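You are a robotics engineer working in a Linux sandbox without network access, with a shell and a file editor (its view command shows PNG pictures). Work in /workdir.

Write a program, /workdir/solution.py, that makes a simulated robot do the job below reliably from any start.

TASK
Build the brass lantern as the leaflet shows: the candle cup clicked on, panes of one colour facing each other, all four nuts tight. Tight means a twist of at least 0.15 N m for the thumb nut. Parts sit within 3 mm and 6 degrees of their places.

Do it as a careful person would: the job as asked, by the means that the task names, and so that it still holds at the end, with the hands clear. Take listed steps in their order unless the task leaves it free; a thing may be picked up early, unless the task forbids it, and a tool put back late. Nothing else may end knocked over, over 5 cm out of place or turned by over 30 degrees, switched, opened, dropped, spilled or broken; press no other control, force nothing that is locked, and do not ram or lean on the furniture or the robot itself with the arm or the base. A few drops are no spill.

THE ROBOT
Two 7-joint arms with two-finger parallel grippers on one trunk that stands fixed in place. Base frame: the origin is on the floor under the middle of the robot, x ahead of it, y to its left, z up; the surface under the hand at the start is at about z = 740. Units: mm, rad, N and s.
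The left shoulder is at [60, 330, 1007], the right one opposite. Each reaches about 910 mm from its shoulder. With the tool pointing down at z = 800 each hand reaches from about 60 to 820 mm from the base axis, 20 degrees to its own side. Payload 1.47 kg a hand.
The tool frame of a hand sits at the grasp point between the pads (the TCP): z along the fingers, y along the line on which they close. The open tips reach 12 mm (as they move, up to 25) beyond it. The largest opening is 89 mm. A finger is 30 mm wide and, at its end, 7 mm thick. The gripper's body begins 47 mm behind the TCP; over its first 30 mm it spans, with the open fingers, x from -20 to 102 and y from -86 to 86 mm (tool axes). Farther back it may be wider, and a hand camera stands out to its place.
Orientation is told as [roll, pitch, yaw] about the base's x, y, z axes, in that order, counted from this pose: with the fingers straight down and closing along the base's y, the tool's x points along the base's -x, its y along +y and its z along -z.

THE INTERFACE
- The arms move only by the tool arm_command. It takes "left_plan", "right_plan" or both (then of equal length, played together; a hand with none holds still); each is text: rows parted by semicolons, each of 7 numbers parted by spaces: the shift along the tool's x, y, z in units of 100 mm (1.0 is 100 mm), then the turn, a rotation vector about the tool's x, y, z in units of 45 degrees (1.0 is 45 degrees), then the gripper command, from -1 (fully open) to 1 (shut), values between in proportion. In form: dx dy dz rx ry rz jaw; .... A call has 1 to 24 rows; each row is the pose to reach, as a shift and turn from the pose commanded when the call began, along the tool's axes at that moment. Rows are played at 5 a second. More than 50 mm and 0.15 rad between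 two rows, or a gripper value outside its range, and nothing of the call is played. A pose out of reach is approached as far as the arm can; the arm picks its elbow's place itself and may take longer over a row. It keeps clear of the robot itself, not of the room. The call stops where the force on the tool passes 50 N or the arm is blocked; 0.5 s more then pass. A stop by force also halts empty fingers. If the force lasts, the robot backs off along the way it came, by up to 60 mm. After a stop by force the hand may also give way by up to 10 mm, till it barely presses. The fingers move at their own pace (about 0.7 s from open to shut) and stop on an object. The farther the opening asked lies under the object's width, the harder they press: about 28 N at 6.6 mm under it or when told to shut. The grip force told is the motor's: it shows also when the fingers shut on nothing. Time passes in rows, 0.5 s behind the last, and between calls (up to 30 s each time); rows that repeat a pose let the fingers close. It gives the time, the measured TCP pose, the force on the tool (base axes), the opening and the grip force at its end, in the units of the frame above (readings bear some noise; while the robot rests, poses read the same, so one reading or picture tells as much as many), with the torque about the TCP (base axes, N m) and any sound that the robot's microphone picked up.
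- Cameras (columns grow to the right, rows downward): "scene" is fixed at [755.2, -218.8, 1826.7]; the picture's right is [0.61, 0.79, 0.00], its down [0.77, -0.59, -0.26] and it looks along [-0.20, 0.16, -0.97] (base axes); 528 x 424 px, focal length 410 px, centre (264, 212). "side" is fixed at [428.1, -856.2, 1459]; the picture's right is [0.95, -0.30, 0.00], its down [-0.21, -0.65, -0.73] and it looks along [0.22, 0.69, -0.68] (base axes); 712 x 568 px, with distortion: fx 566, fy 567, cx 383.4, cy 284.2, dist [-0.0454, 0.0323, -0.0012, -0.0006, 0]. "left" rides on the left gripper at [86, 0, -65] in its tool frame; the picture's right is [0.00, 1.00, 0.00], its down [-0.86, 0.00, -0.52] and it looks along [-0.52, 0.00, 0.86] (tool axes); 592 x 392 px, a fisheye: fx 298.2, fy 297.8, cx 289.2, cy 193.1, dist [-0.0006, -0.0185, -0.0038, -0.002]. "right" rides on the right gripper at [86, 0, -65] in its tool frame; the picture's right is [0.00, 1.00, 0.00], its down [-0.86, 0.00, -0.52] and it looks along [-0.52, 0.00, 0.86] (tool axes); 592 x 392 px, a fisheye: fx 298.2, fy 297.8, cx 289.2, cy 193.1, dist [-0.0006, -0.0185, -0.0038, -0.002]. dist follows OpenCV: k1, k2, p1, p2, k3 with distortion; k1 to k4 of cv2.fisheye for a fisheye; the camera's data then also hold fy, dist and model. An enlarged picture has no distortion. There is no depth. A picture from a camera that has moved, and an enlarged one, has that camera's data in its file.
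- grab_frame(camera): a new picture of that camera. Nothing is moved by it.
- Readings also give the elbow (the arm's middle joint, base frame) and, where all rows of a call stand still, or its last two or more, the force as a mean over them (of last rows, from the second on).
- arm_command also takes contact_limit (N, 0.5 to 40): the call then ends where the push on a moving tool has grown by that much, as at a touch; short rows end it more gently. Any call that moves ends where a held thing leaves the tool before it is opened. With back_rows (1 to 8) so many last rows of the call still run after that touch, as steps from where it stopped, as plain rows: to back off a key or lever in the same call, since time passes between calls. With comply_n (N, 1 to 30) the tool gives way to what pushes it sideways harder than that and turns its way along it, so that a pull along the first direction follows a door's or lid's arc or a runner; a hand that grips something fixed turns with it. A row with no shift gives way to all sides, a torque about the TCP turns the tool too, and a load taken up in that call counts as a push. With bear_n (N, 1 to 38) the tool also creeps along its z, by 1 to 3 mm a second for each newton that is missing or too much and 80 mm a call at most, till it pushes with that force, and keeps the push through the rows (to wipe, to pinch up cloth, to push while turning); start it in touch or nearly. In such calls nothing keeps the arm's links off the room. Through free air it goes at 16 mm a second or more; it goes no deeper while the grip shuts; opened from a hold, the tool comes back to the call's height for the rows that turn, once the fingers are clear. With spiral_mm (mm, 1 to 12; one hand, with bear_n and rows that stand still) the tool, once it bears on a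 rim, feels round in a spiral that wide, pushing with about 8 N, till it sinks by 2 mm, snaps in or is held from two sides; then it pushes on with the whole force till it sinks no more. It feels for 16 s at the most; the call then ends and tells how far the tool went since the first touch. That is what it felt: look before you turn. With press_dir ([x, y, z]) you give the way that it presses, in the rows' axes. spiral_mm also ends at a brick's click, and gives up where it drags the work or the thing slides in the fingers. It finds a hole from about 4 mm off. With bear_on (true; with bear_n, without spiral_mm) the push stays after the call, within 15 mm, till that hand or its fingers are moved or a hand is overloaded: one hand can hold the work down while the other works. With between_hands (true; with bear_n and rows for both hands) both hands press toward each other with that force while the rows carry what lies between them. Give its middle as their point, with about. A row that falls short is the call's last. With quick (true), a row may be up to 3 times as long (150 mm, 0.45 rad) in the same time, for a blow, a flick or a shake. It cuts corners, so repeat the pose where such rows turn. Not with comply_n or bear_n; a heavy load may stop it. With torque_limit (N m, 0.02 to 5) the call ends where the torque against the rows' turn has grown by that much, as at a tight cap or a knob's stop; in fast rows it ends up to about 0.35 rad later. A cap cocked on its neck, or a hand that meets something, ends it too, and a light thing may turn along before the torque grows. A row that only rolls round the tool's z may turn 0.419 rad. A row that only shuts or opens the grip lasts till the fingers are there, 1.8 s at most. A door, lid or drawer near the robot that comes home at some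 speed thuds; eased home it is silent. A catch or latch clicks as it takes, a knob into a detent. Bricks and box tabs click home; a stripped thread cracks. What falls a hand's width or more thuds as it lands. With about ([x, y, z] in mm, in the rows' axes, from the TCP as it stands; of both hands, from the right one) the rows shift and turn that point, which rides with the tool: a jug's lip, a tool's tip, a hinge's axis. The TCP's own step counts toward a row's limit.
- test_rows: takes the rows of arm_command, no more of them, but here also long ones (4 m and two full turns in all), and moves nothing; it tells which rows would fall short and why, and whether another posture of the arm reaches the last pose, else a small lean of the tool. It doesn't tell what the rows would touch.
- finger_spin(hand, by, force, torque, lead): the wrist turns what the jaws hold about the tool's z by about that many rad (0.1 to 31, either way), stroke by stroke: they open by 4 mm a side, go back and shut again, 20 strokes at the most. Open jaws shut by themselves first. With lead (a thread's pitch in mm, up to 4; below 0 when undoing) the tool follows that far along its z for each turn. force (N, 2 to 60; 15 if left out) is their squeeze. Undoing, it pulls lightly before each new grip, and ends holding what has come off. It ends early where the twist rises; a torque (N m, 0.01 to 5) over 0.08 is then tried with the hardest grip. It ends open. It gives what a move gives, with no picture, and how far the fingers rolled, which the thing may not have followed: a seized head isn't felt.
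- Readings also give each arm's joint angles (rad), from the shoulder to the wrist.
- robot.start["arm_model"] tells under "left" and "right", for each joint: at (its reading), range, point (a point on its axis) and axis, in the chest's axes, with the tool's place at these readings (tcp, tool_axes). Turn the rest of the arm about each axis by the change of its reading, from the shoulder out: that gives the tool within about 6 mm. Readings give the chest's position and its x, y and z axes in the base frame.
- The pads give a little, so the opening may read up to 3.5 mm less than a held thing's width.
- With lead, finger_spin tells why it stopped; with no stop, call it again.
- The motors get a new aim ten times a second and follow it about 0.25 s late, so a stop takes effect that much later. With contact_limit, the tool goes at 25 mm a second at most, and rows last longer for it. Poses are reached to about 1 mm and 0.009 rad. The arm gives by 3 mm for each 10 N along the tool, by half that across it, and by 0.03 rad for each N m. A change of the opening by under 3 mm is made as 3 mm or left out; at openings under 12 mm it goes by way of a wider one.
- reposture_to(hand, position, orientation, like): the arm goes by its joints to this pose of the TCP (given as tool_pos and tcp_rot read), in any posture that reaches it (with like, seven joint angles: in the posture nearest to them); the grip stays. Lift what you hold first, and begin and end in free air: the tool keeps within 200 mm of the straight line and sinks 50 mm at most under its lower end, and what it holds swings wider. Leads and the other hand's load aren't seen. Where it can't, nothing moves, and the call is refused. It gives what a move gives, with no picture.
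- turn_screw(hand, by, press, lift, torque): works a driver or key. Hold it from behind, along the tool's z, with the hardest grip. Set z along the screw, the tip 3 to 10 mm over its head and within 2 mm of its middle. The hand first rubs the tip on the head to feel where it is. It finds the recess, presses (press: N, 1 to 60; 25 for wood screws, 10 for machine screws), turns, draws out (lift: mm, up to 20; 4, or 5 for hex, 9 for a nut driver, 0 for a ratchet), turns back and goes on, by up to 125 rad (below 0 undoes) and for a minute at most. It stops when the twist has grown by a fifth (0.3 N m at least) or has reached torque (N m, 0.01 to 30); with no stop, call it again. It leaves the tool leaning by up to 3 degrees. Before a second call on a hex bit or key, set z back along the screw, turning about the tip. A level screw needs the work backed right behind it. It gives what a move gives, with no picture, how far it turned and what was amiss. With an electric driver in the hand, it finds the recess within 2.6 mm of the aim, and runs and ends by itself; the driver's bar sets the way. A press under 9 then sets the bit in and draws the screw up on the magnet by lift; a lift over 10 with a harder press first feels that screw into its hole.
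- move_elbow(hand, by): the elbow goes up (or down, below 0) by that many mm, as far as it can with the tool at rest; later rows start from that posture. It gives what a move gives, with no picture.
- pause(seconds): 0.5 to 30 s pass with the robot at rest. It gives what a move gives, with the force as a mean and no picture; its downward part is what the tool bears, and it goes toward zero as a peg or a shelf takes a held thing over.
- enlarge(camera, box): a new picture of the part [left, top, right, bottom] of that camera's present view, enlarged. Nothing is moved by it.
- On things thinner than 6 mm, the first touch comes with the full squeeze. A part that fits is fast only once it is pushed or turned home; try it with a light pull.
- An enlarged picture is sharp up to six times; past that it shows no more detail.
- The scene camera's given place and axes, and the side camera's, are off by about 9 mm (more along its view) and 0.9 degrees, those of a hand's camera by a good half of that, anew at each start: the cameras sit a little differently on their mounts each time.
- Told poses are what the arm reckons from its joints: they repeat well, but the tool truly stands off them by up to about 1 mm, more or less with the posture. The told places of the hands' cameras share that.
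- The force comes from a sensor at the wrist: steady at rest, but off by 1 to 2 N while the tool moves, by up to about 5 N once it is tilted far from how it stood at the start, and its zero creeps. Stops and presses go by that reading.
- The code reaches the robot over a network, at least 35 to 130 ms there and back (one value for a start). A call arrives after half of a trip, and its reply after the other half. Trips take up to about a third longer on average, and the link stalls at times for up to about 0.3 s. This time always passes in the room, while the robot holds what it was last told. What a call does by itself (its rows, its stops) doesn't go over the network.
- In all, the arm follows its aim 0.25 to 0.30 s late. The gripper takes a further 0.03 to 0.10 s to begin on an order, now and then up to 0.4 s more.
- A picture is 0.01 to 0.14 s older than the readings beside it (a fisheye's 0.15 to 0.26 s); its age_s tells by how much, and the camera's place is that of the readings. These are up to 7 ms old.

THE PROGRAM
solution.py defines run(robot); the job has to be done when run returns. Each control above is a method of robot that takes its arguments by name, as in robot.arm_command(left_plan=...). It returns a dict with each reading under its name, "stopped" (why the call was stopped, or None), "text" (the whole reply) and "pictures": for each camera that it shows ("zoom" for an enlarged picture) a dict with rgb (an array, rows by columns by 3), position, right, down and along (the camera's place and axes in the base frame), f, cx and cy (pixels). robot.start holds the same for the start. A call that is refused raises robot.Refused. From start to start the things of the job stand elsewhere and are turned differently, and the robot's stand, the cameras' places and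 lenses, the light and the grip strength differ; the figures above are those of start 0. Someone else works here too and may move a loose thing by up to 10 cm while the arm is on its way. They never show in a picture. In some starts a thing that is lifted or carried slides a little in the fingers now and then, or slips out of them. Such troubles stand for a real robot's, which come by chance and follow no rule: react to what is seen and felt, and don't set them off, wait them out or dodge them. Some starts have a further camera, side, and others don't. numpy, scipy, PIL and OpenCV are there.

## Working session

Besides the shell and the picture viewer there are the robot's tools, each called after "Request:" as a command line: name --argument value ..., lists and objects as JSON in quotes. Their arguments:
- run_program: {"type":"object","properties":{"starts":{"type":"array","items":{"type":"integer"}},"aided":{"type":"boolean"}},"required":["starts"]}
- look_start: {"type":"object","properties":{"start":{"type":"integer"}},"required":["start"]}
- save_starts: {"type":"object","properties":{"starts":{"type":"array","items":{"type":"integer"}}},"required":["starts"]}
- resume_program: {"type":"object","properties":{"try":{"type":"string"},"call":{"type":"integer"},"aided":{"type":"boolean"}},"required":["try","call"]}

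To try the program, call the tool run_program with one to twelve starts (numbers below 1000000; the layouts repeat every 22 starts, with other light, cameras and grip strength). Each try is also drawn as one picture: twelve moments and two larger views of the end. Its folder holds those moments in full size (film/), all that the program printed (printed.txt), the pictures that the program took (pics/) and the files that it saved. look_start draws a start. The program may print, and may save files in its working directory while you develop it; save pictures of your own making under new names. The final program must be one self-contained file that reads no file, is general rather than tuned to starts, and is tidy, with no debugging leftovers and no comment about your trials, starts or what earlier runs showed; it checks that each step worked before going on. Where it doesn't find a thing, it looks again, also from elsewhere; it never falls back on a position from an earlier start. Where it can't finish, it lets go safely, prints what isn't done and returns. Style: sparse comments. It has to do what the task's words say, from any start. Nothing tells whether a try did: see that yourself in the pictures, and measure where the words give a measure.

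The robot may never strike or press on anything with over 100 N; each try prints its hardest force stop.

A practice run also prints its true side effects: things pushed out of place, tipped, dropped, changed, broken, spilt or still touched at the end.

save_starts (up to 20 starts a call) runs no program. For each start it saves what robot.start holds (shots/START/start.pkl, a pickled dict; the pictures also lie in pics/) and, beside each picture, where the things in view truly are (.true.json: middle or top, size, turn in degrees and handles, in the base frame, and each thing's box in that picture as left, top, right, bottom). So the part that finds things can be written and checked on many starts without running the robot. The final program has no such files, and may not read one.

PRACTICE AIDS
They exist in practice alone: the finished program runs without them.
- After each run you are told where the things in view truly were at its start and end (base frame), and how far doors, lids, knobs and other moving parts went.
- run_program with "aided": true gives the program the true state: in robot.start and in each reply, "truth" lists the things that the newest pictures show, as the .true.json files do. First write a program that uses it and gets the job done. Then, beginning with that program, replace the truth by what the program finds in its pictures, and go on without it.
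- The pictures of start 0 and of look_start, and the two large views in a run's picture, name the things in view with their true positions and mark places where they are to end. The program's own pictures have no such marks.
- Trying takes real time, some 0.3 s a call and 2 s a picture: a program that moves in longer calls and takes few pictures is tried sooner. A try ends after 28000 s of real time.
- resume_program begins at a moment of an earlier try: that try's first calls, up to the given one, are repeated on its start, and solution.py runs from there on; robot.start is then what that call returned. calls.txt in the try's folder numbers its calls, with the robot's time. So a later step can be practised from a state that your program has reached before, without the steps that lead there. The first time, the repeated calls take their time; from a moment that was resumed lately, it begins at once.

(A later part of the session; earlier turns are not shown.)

```bash
cd /workdir; cat src/h_job.py; cat dev/build.sh dev/dbg.py dev/trace.py dev/e3.py
```

```text
# ---------------------------------------------------------------- the job

# The height over the table of each part's underside where it meets the lantern, and where it ends.
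HEIGHTS = {
    "cup": (32, FLOOR_Z), "candle": (50, 33), "post": (ROD_TOP_Z, FLOOR_Z), "panel": (POST_TOP_Z, FLOOR_Z),
    "pane": (POST_TOP_Z, FLOOR_Z + 36), "roof": (ROD_TOP_Z, POST_TOP_Z), "nut": (ROD_TOP_Z, ROOF_TOP_Z),
}
OVER_RODS = ROD_TOP_Z + 14


class Builder:
    def __init__(self, robot):
        self.readings = dict(robot.start)
        self.left, self.right = self.hands = [Hand(robot, name, self.readings) for name in ("left", "right")]
        self.parts, self.active = [], None

    def loose(self, kind, colour=None):
        return [part for part in self.parts
                if part.kind == kind and part.seat is None and colour in (None, part.colour)]

    @property
    def foot(self):
        return self.loose("foot")[0]

    @property
    def built(self):
        return [part for part in self.parts if part.seat is not None]

    # ------------------------------------------------------------ moving about

    def use(self, hand):
        """Only one hand is over the table at a time."""
        for other in self.hands:
            if other is not hand and self.active in (other, None):
                self.travel(other, tool_pose((350, 440 * other.side, 1020), 0.5 * other.side))
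        self.active = hand

    def room(self, hand, T):
        others = [part for part in self.parts if part is not hand.load]
        gap = clearance(gripper_shape(round(max(hand.width, hand.opening))), T, others)
        return min(gap, clearance(hand.load.shape, T @ hand.in_hand, others)) if hand.load else gap

    def underside(self, hand, T):
        points = [apply(T, gripper_shape(round(hand.opening)).corners)]
        if hand.load:
            points.append(apply(T @ hand.in_hand, hand.load.shape.corners))
        return np.vstack(points)[:, 2].min()

    def travel(self, hand, goal):
        """Up, across and down, clear of all that is known."""
        routes = []
        for level in range(800 if self.parts else 920, 1000, 20):
            up, over = (hand.within_reach(shift(z=max(level - self.underside(hand, T), 0)) @ T) for T in (hand.aim, goal))
            gap = 14
            for a, b, bonus in ((up, over, 0), (hand.aim, up, 13), (over, goal, 13)):
                for T in hand.path([b], 25, 0.25, a):
                    gap = min(gap, self.room(hand, T) + bonus) if gap > 0 else gap
            routes.append((gap, up, over))
            if gap >= 14:
                break
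        gap, up, over = max(routes, key=lambda route: route[0])
        goals = [T for T, other in ((up, hand.aim), (over, goal)) if norm(T - other) > 1] + [goal]
        self.check(hand, hand.move(*goals, still=2))

    def check(self, hand, stopped=None):
        if hand.load and hand.opening < hand.held_width - 1.6:
            raise Mishap(f"the {hand.load.kind} slipped out of the fingers")
        if stopped:
            raise Mishap(f"the {hand.name} hand was stopped")

    def feel(self, hand, goal, slow=(0,), force=4):
        """A straight move that ends at a touch; it goes slowly round the given distances from its end.

        Tells how far short of the goal it ended."""
        start = hand.aim
        way = goal[:3, 3] - start[:3, 3]
        left, rests = norm(way), []
        while left > 0:
            ahead = min([left - mark - 5 for mark in slow if left > mark - 4] + [40])
            left = max(left - max(ahead, 2.5), 0)
            rests.append(left)
        poses = [frame(goal[:3, 3] - unit(way) * rest, goal[:3, :3]) for rest in rests]
        hand.play(poses[:24], contact_limit=force)
        self.check(hand)
        return (goal[:3, 3] - hand.pose[:3, 3]) @ unit(way)

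    # ------------------------------------------------------------ looking

    def tour(self, hand):
        self.use(hand)
        views = []
        for place in VIEWPOINTS[hand.name]:
            self.travel(hand, viewpoint(*place))
            views.append(hand.picture())
        return views

    def take_stock(self):
        views = []
        for hand in self.hands:
            own = self.tour(hand)
            hand.mount = calibrate(own)
            for view in own:
                view.pose = view.told @ hand.mount
            hand.table = table_colour(own)
            for view in own:
                view.table = hand.table
            views += own
        survey = Survey(views, WORK_AREA)
        for kind, colour, count in STOCK:
            self.parts += survey.find(kind, colour, count, self.parts)
        return survey

    def sight(self, hand, part):
        """Brings a loose part's pose up to date from a close picture."""
        view = hand.picture(part.corners, 22)
        guesses = [Part(part.kind, part.colour, part.pose)]
        if part.kind == "nut":
            guesses += [Part("nut", part.colour, frame(part.middle) @ pose) for pose in rests("nut")]
        seen = likeliest(guesses, [view], [other for other in self.parts if other is not part], (2, 1.3, 0.8, 0.5))
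        if seen.score < 0.25:
            raise Mishap(f"the {part.kind} is not where it was")
        part.pose = seen.pose

    def sight_lantern(self, view, hand):
        """Brings the poses of the foot and all on it up to date."""
        foot, built = self.foot, self.built
        shape = merged([(foot.shape, np.eye(4))] + [(part.shape, part.seat) for part in built])
        hiding = [(part.shape, part.pose) for part in self.parts if part is not foot and part not in built]
        fit = Fit(shape, foot.pose, [view], hiding, (2.5, 2.5, 1.2, 0.15, 0.15, 1.5)).search(2).refine()
        if fit.score < 0.25:
            raise Mishap("the lantern is not where it was")
        middle = apply(fit.pose, (0, 0, 120))
        foot.pose = frame(middle - 120 * Z) @ turn(Z, heading(fit.pose[:3, 0]))
        for part in built:
            part.pose = foot.pose @ part.seat

    def sight_load(self, view, hand):
        """Measures how the part lies in the fingers."""
        part = hand.load
        part.pose = view.tool @ hand.in_hand
        fit = part.fit([view], [], (1.5, 0.8, 1.5, 0.4, 1.5, 0.6), view.tool @ shift(z=12)).search(1.5).refine()
        if fit.score < 0.2:
            raise Mishap(f"the {part.kind} is not seen in the fingers")
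        part.pose, hand.in_hand = fit.pose, inv(view.tool) @ fit.pose

    # ------------------------------------------------------------ picking and placing

    def pick(self, part, choose):
        """Takes the part by the grasp that choose gives; tells the hand and the part's target."""
        hand, grasp, target = choose()
        for _ in range(3):
            self.use(hand)
            hand.width = grasp.opening
            self.travel(hand, part.pose @ grasp.pose @ shift(z=-HOVER))
            self.sight(hand, part)
            change = inv(hand.aim) @ part.pose @ grasp.pose @ shift(z=-HOVER)
            if (norm(change[:3, 3]) < 12 and norm(rotvec(change)) < 0.17
                    and clearance(gripper_shape(grasp.opening), part.pose @ grasp.pose, self.parts) > 1.5):
                break
            hand, grasp, target = choose()
        else:
            raise Mishap(f"the {part.kind}'s pose is unclear")
        goal = part.pose @ grasp.pose
        self.check(hand, hand.move(goal @ shift(z=-40)))
        if self.feel(hand, goal, (0, 20)) > 4:
            raise Mishap(f"the fingers met something beside the {part.kind}")
        hand.in_hand = inv(hand.pose) @ part.pose
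        if abs(hand.grip(0) - grasp.width) > 1.8:
            raise Mishap(f"the fingers missed the {part.kind}")
        hand.load, hand.held_width = part, hand.opening
        hand.release_width = grasp.opening
        self.check(hand, hand.move(shift(z=LIFT) @ hand.aim, stride=15, still=0))
        return hand, target

    def let_go(self, hand, height):
        """Opens, and rises till the fingertips are at least at the given height."""
        hand.load.pose = hand.pose @ hand.in_hand
        hand.load = None
        hand.grip(hand.release_width)
        rise = max(height - self.underside(hand, hand.aim), 30)
        self.check(hand, hand.move(hand.within_reach(shift(z=rise) @ hand.aim), stride=30, still=2))

    def holding(self, hand, pose):
        """The tool pose that puts the load at the pose; a round load is turned no more than it must be."""
        return pose @ inv(hand.in_hand)

    def spots(self, part):
        """Free, flat places on the board."""
        board = self.loose("board")[0]
        others = [other for other in self.parts if other is not part and other is not board]
        places = apply(board.pose, [(x, y, 9) for x in range(-90, 91, 30) for y in range(-120, 121, 30)
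                                    if norm(np.array((x, y)) - RING) > 60])
        room = np.min([other.distance(places + 12 * Z) for other in others], 0)
        cost = abs(places[:, 0] - 620) + norm(places - part.middle, axis=1) / 4 - 4 * np.minimum(room, 90)
        return places[np.argsort(cost)[:3]]

    def shift_aside(self, part):
        """Sets the part down where it is easier to take: upright if that can be done, else lying ready for it."""
        def choose():
            for tilt, yaws in ((0, range(0, 360, 15)), (90, (-15, 0, 15, 165, 180, 195))):
                targets = [frame(spot) @ resting(part.kind, tilt, yaw + self.right.bearing(frame(spot)) / DEG) @ turn(Z, roll * DEG)
                           for spot in self.spots(part) for yaw in yaws for roll in ((0,) if not tilt else range(0, 360, 90))]
                best = plan(self.right, part, targets, (25,), self.parts)
                if best:
                    return self.right, *best[1:]
            raise Mishap(f"the {part.kind} can't be gripped")

        hand, target = self.pick(part, choose)
        self.travel(hand, self.holding(hand, shift(z=25) @ target))
        self.sight_load(hand.picture(apply(hand.pose @ hand.in_hand, part.shape.corners), 25), hand)
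        self.check(hand, hand.move(self.holding(hand, shift(z=12) @ target)))
        self.feel(hand, self.holding(hand, shift(z=-4) @ target), (4,), 3)
        self.let_go(hand, part.corners[:, 2].max() + 15)

    # ------------------------------------------------------------ building

    def fetch_foot(self, survey):
        """Slides the foot by a rod to where both arms reach all of it."""
        foot = self.foot
        others = [part for part in self.parts if part is not foot]
        top = (survey.share("table", 0) > 0.3) | survey.covered(self.parts, 30)
        top = cv2.morphologyEx(top.astype(np.uint8), cv2.MORPH_CLOSE, np.ones((9, 9), np.uint8))
        inside = cv2.distanceTransform(top, cv2.DIST_L2, 5) * survey.STEP
        far = np.maximum(*(norm(survey.grid - hand.shoulder[:2], axis=2) for hand in self.hands))
        cost = far + 10 * np.maximum(82 - inside, 0) + sum(60 * survey.covered(others, gap) for gap in range(75, 111, 5))
        spot = survey.grid[np.unravel_index(cost.argmin(), cost.shape)]
        for _ in range(4):
            way = np.r_[spot - foot.pose[:2, 3], 0]
            if norm(way) < 15:
                return
            rod = max(RODS, key=lambda rod: foot.pose[:3, :2] @ rod @ way)
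            lead = foot.pose[:3, :2] @ rod
            angle = wrap(heading(lead) - heading(way))
            swung = 2 * np.arctan(np.tan(angle / 2) * np.exp(-norm(way) / 200)) - angle
            pull = frame(way + rot(Z * swung) @ lead - lead)
            options = []
            for hand, quarter, pitch in product(self.hands, range(4), (0, 10, 20, 30)):
                grasp = tool_pose((*rod, 124), quarter * np.pi / 2) @ turn(Y, pitch * DEG) @ shift(z=-12)
                T = foot.pose @ grasp
                cost = sum(hand.strain(P) for P in (T, T @ shift(z=-80), pull @ T)) + 0.1 * (hand is not self.active)
                options.append((cost, hand, grasp))
            _, hand, grasp = min(options, key=lambda option: option[0])
            self.use(hand)
            hand.width = 30
            self.travel(hand, foot.pose @ grasp @ shift(z=-75))
            self.sight_lantern(hand.picture(foot.corners), hand)
            self.check(hand, hand.move(foot.pose @ grasp @ shift(z=-55)))
            if self.feel(hand, foot.pose @ grasp, ()) > 4 or not 5 < hand.grip(0) < 9:
                raise Mishap("the fingers missed the rod")
            stopped = hand.move(shift(z=1) @ pull @ hand.aim, stride=14)
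            hand.grip(30)
            pivot = hand.pose @ inv(grasp) @ shift(*rod, 124)
            self.check(hand, hand.move(hand.aim @ shift(z=-75), still=2) or stopped)
            view = hand.picture()
            guesses = [Part("foot", "brass", shift(*pivot[:2, 3], TABLE) @ turn(Z, heading(foot.pose[:3, 0]) + extra * DEG) @ shift(*-rod))
                       for extra in range(-50, 51, 4)]
            foot.pose = likeliest(guesses, [view], others, (3, 2, 1)).pose
            self.sight_lantern(view, hand)

    def aim_at(self, hand, seat, height):
        """Holds the load over its seat, and measures both."""
        lifted = shift(z=height - seat[2, 3]) @ seat
        goal = self.holding(hand, self.foot.pose @ lifted)
        if height < OVER_RODS:
            self.check(hand, hand.move(frame(Z * (hand.aim[2, 3] - goal[2, 3])) @ goal, still=0))
            self.check(hand, hand.move(goal, contact_limit=4, still=2))
        else:
            self.travel(hand, goal)
        view = hand.picture(np.vstack([apply(hand.pose @ hand.in_hand, hand.load.shape.corners), self.foot.corners]))
        self.sight_load(view, hand)
        self.sight_lantern(view, hand)

    def lower(self, hand, seat, entry):
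        """Lowers the load into its seat; tells how far above it the load came to rest."""
        goal = self.holding(hand, self.foot.pose @ seat)
        depth = entry - seat[2, 3]
        self.check(hand, hand.move(shift(z=depth + 7) @ goal, stride=20))
        miss = (self.foot.pose @ seat)[:2, 3] - (hand.pose @ hand.in_hand)[:2, 3]
        return self.feel(hand, shift(*miss, -5) @ goal, (5, depth + 5), 5) - 5

    def fit_on(self, kind, colour, seats):
        entry, height = HEIGHTS[kind]
        hand = self.left if kind in SHEETS else self.right
        part = min(self.loose(kind, colour), key=lambda part: norm(part.middle - hand.shoulder))
        seats = [T for seat in seats for T in alike(kind, shift(z=height) @ seat)]
        straight = (lambda poses: (poses[:, 2, 2] < -0.999) & (poses[:, 2, 3] > 36)) if kind == "nut" else None

        def choose():
            best = plan(hand, part, [self.foot.pose @ seat for seat in seats], (OVER_RODS - height,), self.parts, straight)
            if not best:
                raise NoWay
            return hand, best[1], inv(self.foot.pose) @ best[2]

        for _ in range(4):
            try:
                hand, seat = self.pick(part, choose)
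                break
            except NoWay:
                self.shift_aside(part)
        self.aim_at(hand, seat, OVER_RODS)
        if entry < 100:
            self.aim_at(hand, seat, entry + 14)
        short = self.lower(hand, seat, entry)
        self.finish(hand, part, seat, short)

    def finish(self, hand, part, seat, short):
        if part.kind == "cup":
            hand.play([hand.aim] * 8, bear_n=25)
        elif short > 4:
            raise Mishap("short")
        self.let_go(hand, TABLE + OVER_RODS + (40 if part.kind == "roof" else 0))
        part.seat, part.pose = seat, self.foot.pose @ seat


class NoWay(Exception):
    pass


STEPS = ([("cup", "brass", [np.eye(4)]), ("candle", "white", [np.eye(4)])]
         + [("post", "dark", [shift(*rod)]) for rod in RODS]
         + [("panel", "brass", [turn(Z, k * np.pi / 2) @ shift(y=50)]) for k in range(4)]
         + [("pane", ("blue", "orange")[k % 2], [turn(Z, k * np.pi / 2) @ shift(y=50)]) for k in range(4)]
         + [("roof", "brass", [np.eye(4)])] + [("nut", "brass", [shift(*rod)]) for rod in RODS])
#!/bin/bash
cd /workdir; if [ -n "$1" ]; then cat src/*.py dev/dbg.py dev/trace.py dev/$1.py > solution.py; else cat src/*.py > solution.py; fi; python3 -m py_compile solution.py && wc -l solution.py

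# ---- development hooks
import pickle as _pk, time as _tm, json as _js
_LOG=open('log.txt','w',buffering=1); _T0=_tm.time()
def log(*a): print(*a,file=_LOG)
def r1(v,n=1): return np.round(np.asarray(v,float),n).tolist()
def pstr(T): return '%s R%s'%(r1(T[:3,3]),r1(rotvec(T)/DEG))
_call=Hand.call
NCALL=[0]
def _logged(self,control,**k):
    r=_call(self,control,**k); NCALL[0]+=1
    if control in('enlarge','grab_frame'):
        return r
    extra={a:b for a,b in k.items() if not a.endswith('_plan') and a!='hand'}
    n=k.get(self.name+'_plan','').count(';')+1
    tail=[l[:400] for l in r['text'].split('\n') if not l.startswith(('time','left_','right_','chest','left joints','right joints','truth','stops so far'))]
    log('  #%d %.0fs/%.0f %s %s n%d %s -> %s F%s T%s op%s/%s q%s %s'%(NCALL[0],r.get('time',0),_tm.time()-_T0,self.name[0],control[:5],n,extra or '',r1(self.read('tool_pos')),r1(self.read('force')),r1(self.read('torque'),2),self.opening,self.read('gripper_force'),r1(self.read('joint angles')[4:]),tail or ''))
    return r
Hand.call=_logged
def draw(view,items,others=(),name=None):
    im=view.rgb[...,::-1].copy()
    for k,(shape,pose) in enumerate(items):
        e=Edges(view,shape,pose,[o for o in others if o[0] is not shape],500)
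        for u in e.pixels: cv2.circle(im,(int(u[0]*16),int(u[1]*16)),10,[(0,255,0),(255,0,255),(0,255,255)][k%3],-1,cv2.LINE_AA,4)
    if name: cv2.imwrite('d%03d_%s.jpg'%(NCALL[0],name),im,[1,92])
    return im
def truth(readings,name): return [t for t in readings['truth'] if t['name']==name]
def tpose(t): return shift(*t['centre'][:2],t['foot_top_z'][0])@turn(Z,t['yaw']*DEG)

# ---- tracing
import traceback as _tb
_refine=Fit.refine
LASTFIT=[]
def _ref(self,*a,**k):
    r=_refine(self,*a,**k); LASTFIT.append(self); del LASTFIT[:-6]; return r
Fit.refine=_ref
_pic=Hand.picture
VIEWS=[]
def _p(self,*a,**k):
    v=_pic(self,*a,**k); VIEWS.append(v); del VIEWS[:-12]; return v
Hand.picture=_p
def _wrap(cls,name,after):
    f=getattr(cls,name)
    def g(self,*a,**k):
        t=_tm.time(); before=after(self,'pre',a,None)
        try: r=f(self,*a,**k)
        except Mishap as e:
            log('  !!',name,e); after(self,'fail',a,before); raise
        after(self,'post',a,(before,r,_tm.time()-t)); return r
    setattr(cls,name,g)
def tnear(b,part):
    tt=[t for t in b.readings.get('truth',[]) if KIND.get(t['name'])==part.kind]
    if not tt: return ''
    t=min(tt,key=lambda t:norm(t['centre']-part.middle)); return 'truth d%s yaw %s tilt %s z%s'%(r1(part.middle-t['centre']),t['yaw'],t['tilt'],t['foot_top_z'])
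KIND={'lantern foot':'foot','short candle':'candle','corner post':'post','pierced panel':'panel','orange pane':'pane','blue pane':'pane','domed roof':'roof','candle cup':'cup'}
def _sight(b,when,a,x):
    hand,part=a[:2]
    if when=='pre': return part.pose
    log('  sight',part.kind,pstr(part.pose),'scores',[round(float(f.score),2) for f in LASTFIT[-(4 if part.kind=='nut' else 1):]],tnear(b,part))
    draw(VIEWS[-1],[(part.shape,part.pose)],[(p.shape,p.pose) for p in b.parts if p is not part],part.kind)
_wrap(Builder,'sight',_sight)
def _lant(b,when,a,x):
    if when=='pre': return b.foot.pose
    f=LASTFIT[-1]; hand=a[1]
    log('  lantern',pstr(b.foot.pose),'score %.2f'%f.score,'step',r1(f.step[:3]),r1(f.step[3:]/DEG,2),tnear(b,b.foot))
    it=[(f.shape,f.pose)]+([(hand.load.shape,hand.load.pose)] if hand.load else [])
    draw(a[0],it,it,'lantern')
_wrap(Builder,'sight_lantern',_lant)
def _load(b,when,a,x):
    if when=='pre': return
    f=LASTFIT[-1]; log('  load score %.2f'%f.score,'step',r1(f.step[:3]),r1(f.step[3:]/DEG,2),'doubt',r1(f.doubt[:3],2),r1(f.doubt[3:]/DEG,2))
    draw(a[0],[(f.shape,f.pose)],[],'load')
_wrap(Builder,'sight_load',_load)
def _res(name):
    def h(b,when,a,x):
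        if when=='post': log('  %s ->'%name,x[1] if name!='pick' else (x[1][0].name,pstr(x[1][0].in_hand)),'%.1fs'%x[2])
    return h
for _n in ('feel','lower','pick'): _wrap(Builder,_n,_res(_n))
_plan=plan
def plan(hand,part,*a,**k):
    t=_tm.time(); r=_plan(hand,part,*a,**k)
    log('  plan',hand.name,part.kind,r1(part.middle),r and ('cost %.2f'%r[0],pstr(r[1].pose),r[1].opening,'pick',r1(hand.posture(part.pose@r[1].pose),2),r1((part.pose@r[1].pose)[:3,2],2),'place',r1(hand.posture(r[2]@r[1].pose),2),r1((r[2]@r[1].pose)[:3,2],2)),'%.1fs'%(_tm.time()-t)); return r
def save(b,tag):
    rb=b.left.robot
    for h in b.hands: h.robot=None
    rd=dict(b.readings); b.readings.pop('pictures',None)
    st={'parts':[(p.kind,p.colour,p.pose,p.seat) for p in b.parts],'active':b.active and b.active.name,'n':NCALL[0],
        'hands':[{k:(b.parts.index(v) if k=='load' and v else v) for k,v in h.__dict__.items() if k not in('robot','readings')} for h in b.hands]}
    _pk.dump(st,open('st_%s.pkl'%tag,'wb')); log('=== saved',tag,'call',NCALL[0],'time',b.readings.get('time'),'real %.0f'%(_tm.time()-_T0))
    for h in b.hands: h.robot=rb
def restore(robot,f):
    st=_pk.load(open('/workdir/runs/'+f,'rb')); b=Builder.__new__(Builder); b.readings=dict(robot.start); b.parts=[]
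    for k,c,T,s in st['parts']: p=Part(k,c,T); p.seat=s; b.parts.append(p)
    b.hands=[]
    for d in st['hands']:
        h=Hand.__new__(Hand); h.__dict__.update(d); h.robot=robot; h.readings=b.readings; b.hands.append(h)
        if h.load is not None: h.load=b.parts[h.load]
    b.left,b.right=b.hands; b.active={'left':b.left,'right':b.right,None:None}[st['active']]; NCALL[0]=st['n']
    return b
def run(robot):
    b=Builder(robot)
    try:
        s=b.take_stock()
        for p in b.parts: log(p.kind,p.colour,r1(p.middle),'%.2f'%p.score,'tilt %.0f'%(np.arccos(p.pose[2,2])/DEG))
        b.fetch_foot(s); save(b,'foot')
        for i,step in enumerate(STEPS[:15]):
            b.fit_on(*step); save(b,i)
    except Exception as e:
        log(_tb.format_exc()); print(repr(e))
```

Request:
run_program --starts '[1,0,6]' --aided true

```text
start 1: the program ran to its end; ended at 270 s after 126 calls; force stops 0; side effects: lamp fret0 is still touched; picture: runs/007_start1/film.png
truly, at the start (base frame, mm): lantern foot middle [692.0, -4.0, 816.0], turned 44.0 degrees; short candle middle [605.0, -163.0, 779.0], turned 134.0 degrees; corner post middle [720.0, -243.0, 804.0], turned -90.0 degrees; pierced panel middle [544.0, 196.0, 767.0], turned -93.0 degrees; orange pane middle [547.0, 316.0, 785.0], turned -93.0 degrees; corner post middle [720.0, -177.0, 804.0], turned -90.0 degrees; pierced panel middle [609.0, 193.0, 767.0], turned -93.0 degrees; blue pane middle [616.0, 313.0, 785.0], turned -93.0 degrees; corner post middle [650.0, -177.0, 804.0], turned -90.0 degrees; pierced panel middle [675.0, 190.0, 767.0], turned -93.0 degrees; orange pane middle [679.0, 310.0, 785.0], turned -93.0 degrees; corner post middle [650.0, -243.0, 804.0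], turned -90.0 degrees; pierced panel middle [741.0, 187.0, 767.0], turned -93.0 degrees; blue pane middle [745.0, 307.0, 785.0], turned -93.0 degrees; domed roof middle [682.0, -357.0, 786.0], turned -113.0 degrees; candle cup middle [544.0, -155.0, 762.0], turned 163.0 degrees
truly, at the end (base frame, mm): lantern foot middle [567.0, -2.0, 816.0], turned 44.0 degrees; short candle middle [567.0, -2.0, 806.0], turned 162.0 degrees; corner post middle [497.0, -1.0, 819.0], turned -47.0 degrees; pierced panel middle [532.0, 29.0, 892.0], turned 42.0 degrees; orange pane middle [547.0, 316.0, 785.0], turned -93.0 degrees; corner post middle [565.0, -73.0, 819.0], turned -46.0 degrees; pierced panel middle [609.0, 193.0, 767.0], turned -93.0 degrees; blue pane middle [616.0, 313.0, 785.0], turned -93.0 degrees; corner post middle [638.0, -4.0, 819.0], turned -46.0 degrees; pierced panel middle [675.0, 190.0, 767.0], turned -93.0 degrees; orange pane middle [679.0, 310.0, 785.0], turned -93.0 degrees; corner post middle [569.0, 68.0, 819.0], turned -47.0 degrees; pierced panel middle [741.0, 187.0, 767.0], turned -93.0 degrees; blue pane middle [745.0, 307.0, 785.0], turned -93.0 degrees; domed roof middle [682.0, -357.0, 786.0], turned -113.0 degrees; candle cup middle [567.0, -2.0, 778.0], turned 162.0 degrees
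Mishap('short')

start 0: the program ran to its end; ended at 134 s after 53 calls; force stops 0; side effects: none; picture: runs/007_start0/film.png
truly, at the start (base frame, mm): lantern foot middle [699.0, -69.0, 816.0], turned 142.0 degrees; short candle middle [612.0, -229.0, 779.0], turned 161.0 degrees; corner post middle [720.0, -293.0, 804.0], turned -90.0 degrees; pierced panel middle [552.0, 132.0, 767.0], turned -84.0 degrees; orange pane middle [537.0, 251.0, 785.0], turned -84.0 degrees; corner post middle [720.0, -227.0, 804.0], turned -90.0 degrees; pierced panel middle [617.0, 139.0, 767.0], turned -84.0 degrees; blue pane middle [606.0, 259.0, 785.0], turned -84.0 degrees; corner post middle [650.0, -227.0, 804.0], turned -90.0 degrees; pierced panel middle [683.0, 146.0, 767.0], turned -84.0 degrees; orange pane middle [668.0, 265.0, 785.0], turned -84.0 degrees; corner post middle [650.0, -293.0, 804.0], turned -90.0 degrees; pierced panel middle [748.0, 154.0, 767.0], turned -84.0 degrees; blue pane middle [733.0, 273.0, 785.0], turned -84.0 degrees; domed roof middle [588.0, -437.0, 786.0], turned 176.0 degrees; candle cup middle [531.0, -258.0, 762.0], turned -16.0 degrees
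truly, at the end (base frame, mm): lantern foot middle [569.0, -38.0, 816.0], turned 139.0 degrees; short candle middle [612.0, -229.0, 779.0], turned 161.0 degrees; corner post middle [720.0, -293.0, 804.0], turned -90.0 degrees; pierced panel middle [552.0, 132.0, 767.0], turned -84.0 degrees; orange pane middle [537.0, 251.0, 785.0], turned -84.0 degrees; corner post middle [720.0, -227.0, 804.0], turned -90.0 degrees; pierced panel middle [617.0, 139.0, 767.0], turned -84.0 degrees; blue pane middle [606.0, 259.0, 785.0], turned -84.0 degrees; corner post middle [650.0, -227.0, 804.0], turned -90.0 degrees; pierced panel middle [683.0, 146.0, 767.0], turned -84.0 degrees; orange pane middle [668.0, 265.0, 785.0], turned -84.0 degrees; corner post middle [650.0, -293.0, 804.0], turned -90.0 degrees; pierced panel middle [748.0, 154.0, 767.0], turned -84.0 degrees; blue pane middle [733.0, 273.0, 785.0], turned -84.0 degrees; domed roof middle [588.0, -437.0, 786.0], turned 176.0 degrees; candle cup middle [569.0, -38.0, 778.0], turned 30.0 degrees
Mishap('the candle is not where it was')

start 6: the program ran to its end; ended at 222 s after 101 calls; force stops 0; side effects: lamp post0 is still touched; picture: runs/007_start6/film.png
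truly, at the start (base frame, mm): lantern foot middle [666.0, 116.0, 816.0], turned -161.0 degrees; short candle middle [601.0, -139.0, 779.0], turned 112.0 degrees; corner post middle [712.0, -139.0, 804.0], turned -87.0 degrees; pierced panel middle [537.0, 301.0, 767.0], turned -93.0 degrees; orange pane middle [542.0, 421.0, 785.0], turned -93.0 degrees; corner post middle [708.0, -73.0, 804.0], turned -87.0 degrees; pierced panel middle [603.0, 298.0, 767.0], turned -93.0 degrees; blue pane middle [611.0, 418.0, 785.0], turned -93.0 degrees; corner post middle [638.0, -77.0, 804.0], turned -87.0 degrees; pierced panel middle [669.0, 295.0, 767.0], turned -93.0 degrees; orange pane middle [673.0, 414.0, 785.0], turned -93.0 degrees; corner post middle [642.0, -143.0, 804.0], turned -87.0 degrees; pierced panel middle [735.0, 291.0, 767.0], turned -93.0 degrees; blue pane middle [739.0, 411.0, 785.0], turned -93.0 degrees; domed roof middle [700.0, -350.0, 786.0], turned 170.0 degrees; candle cup middle [573.0, -67.0, 762.0], turned 157.0 degrees
truly, at the end (base frame, mm): lantern foot middle [574.0, 58.0, 816.0], turned 177.0 degrees; short candle middle [574.0, 58.0, 806.0], turned 167.0 degrees; corner post middle [527.0, 111.0, 944.0], turned -4.0 degrees; pierced panel middle [537.0, 301.0, 767.0], turned -93.0 degrees; orange pane middle [542.0, 421.0, 785.0], turned -93.0 degrees; corner post middle [708.0, -73.0, 804.0], turned -87.0 degrees; pierced panel middle [603.0, 298.0, 767.0], turned -93.0 degrees; blue pane middle [611.0, 418.0, 785.0], turned -93.0 degrees; corner post middle [621.0, 5.0, 819.0], turned -93.0 degrees; pierced panel middle [669.0, 295.0, 767.0], turned -93.0 degrees; orange pane middle [673.0, 414.0, 785.0], turned -93.0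 degrees; corner post middle [627.0, 105.0, 819.0], turned 177.0 degrees; pierced panel middle [735.0, 291.0, 767.0], turned -93.0 degrees; blue pane middle [739.0, 411.0, 785.0], turned -93.0 degrees; domed roof middle [700.0, -350.0, 786.0], turned 170.0 degrees; candle cup middle [574.0, 58.0, 778.0], turned 140.0 degrees
Mishap('short')
```

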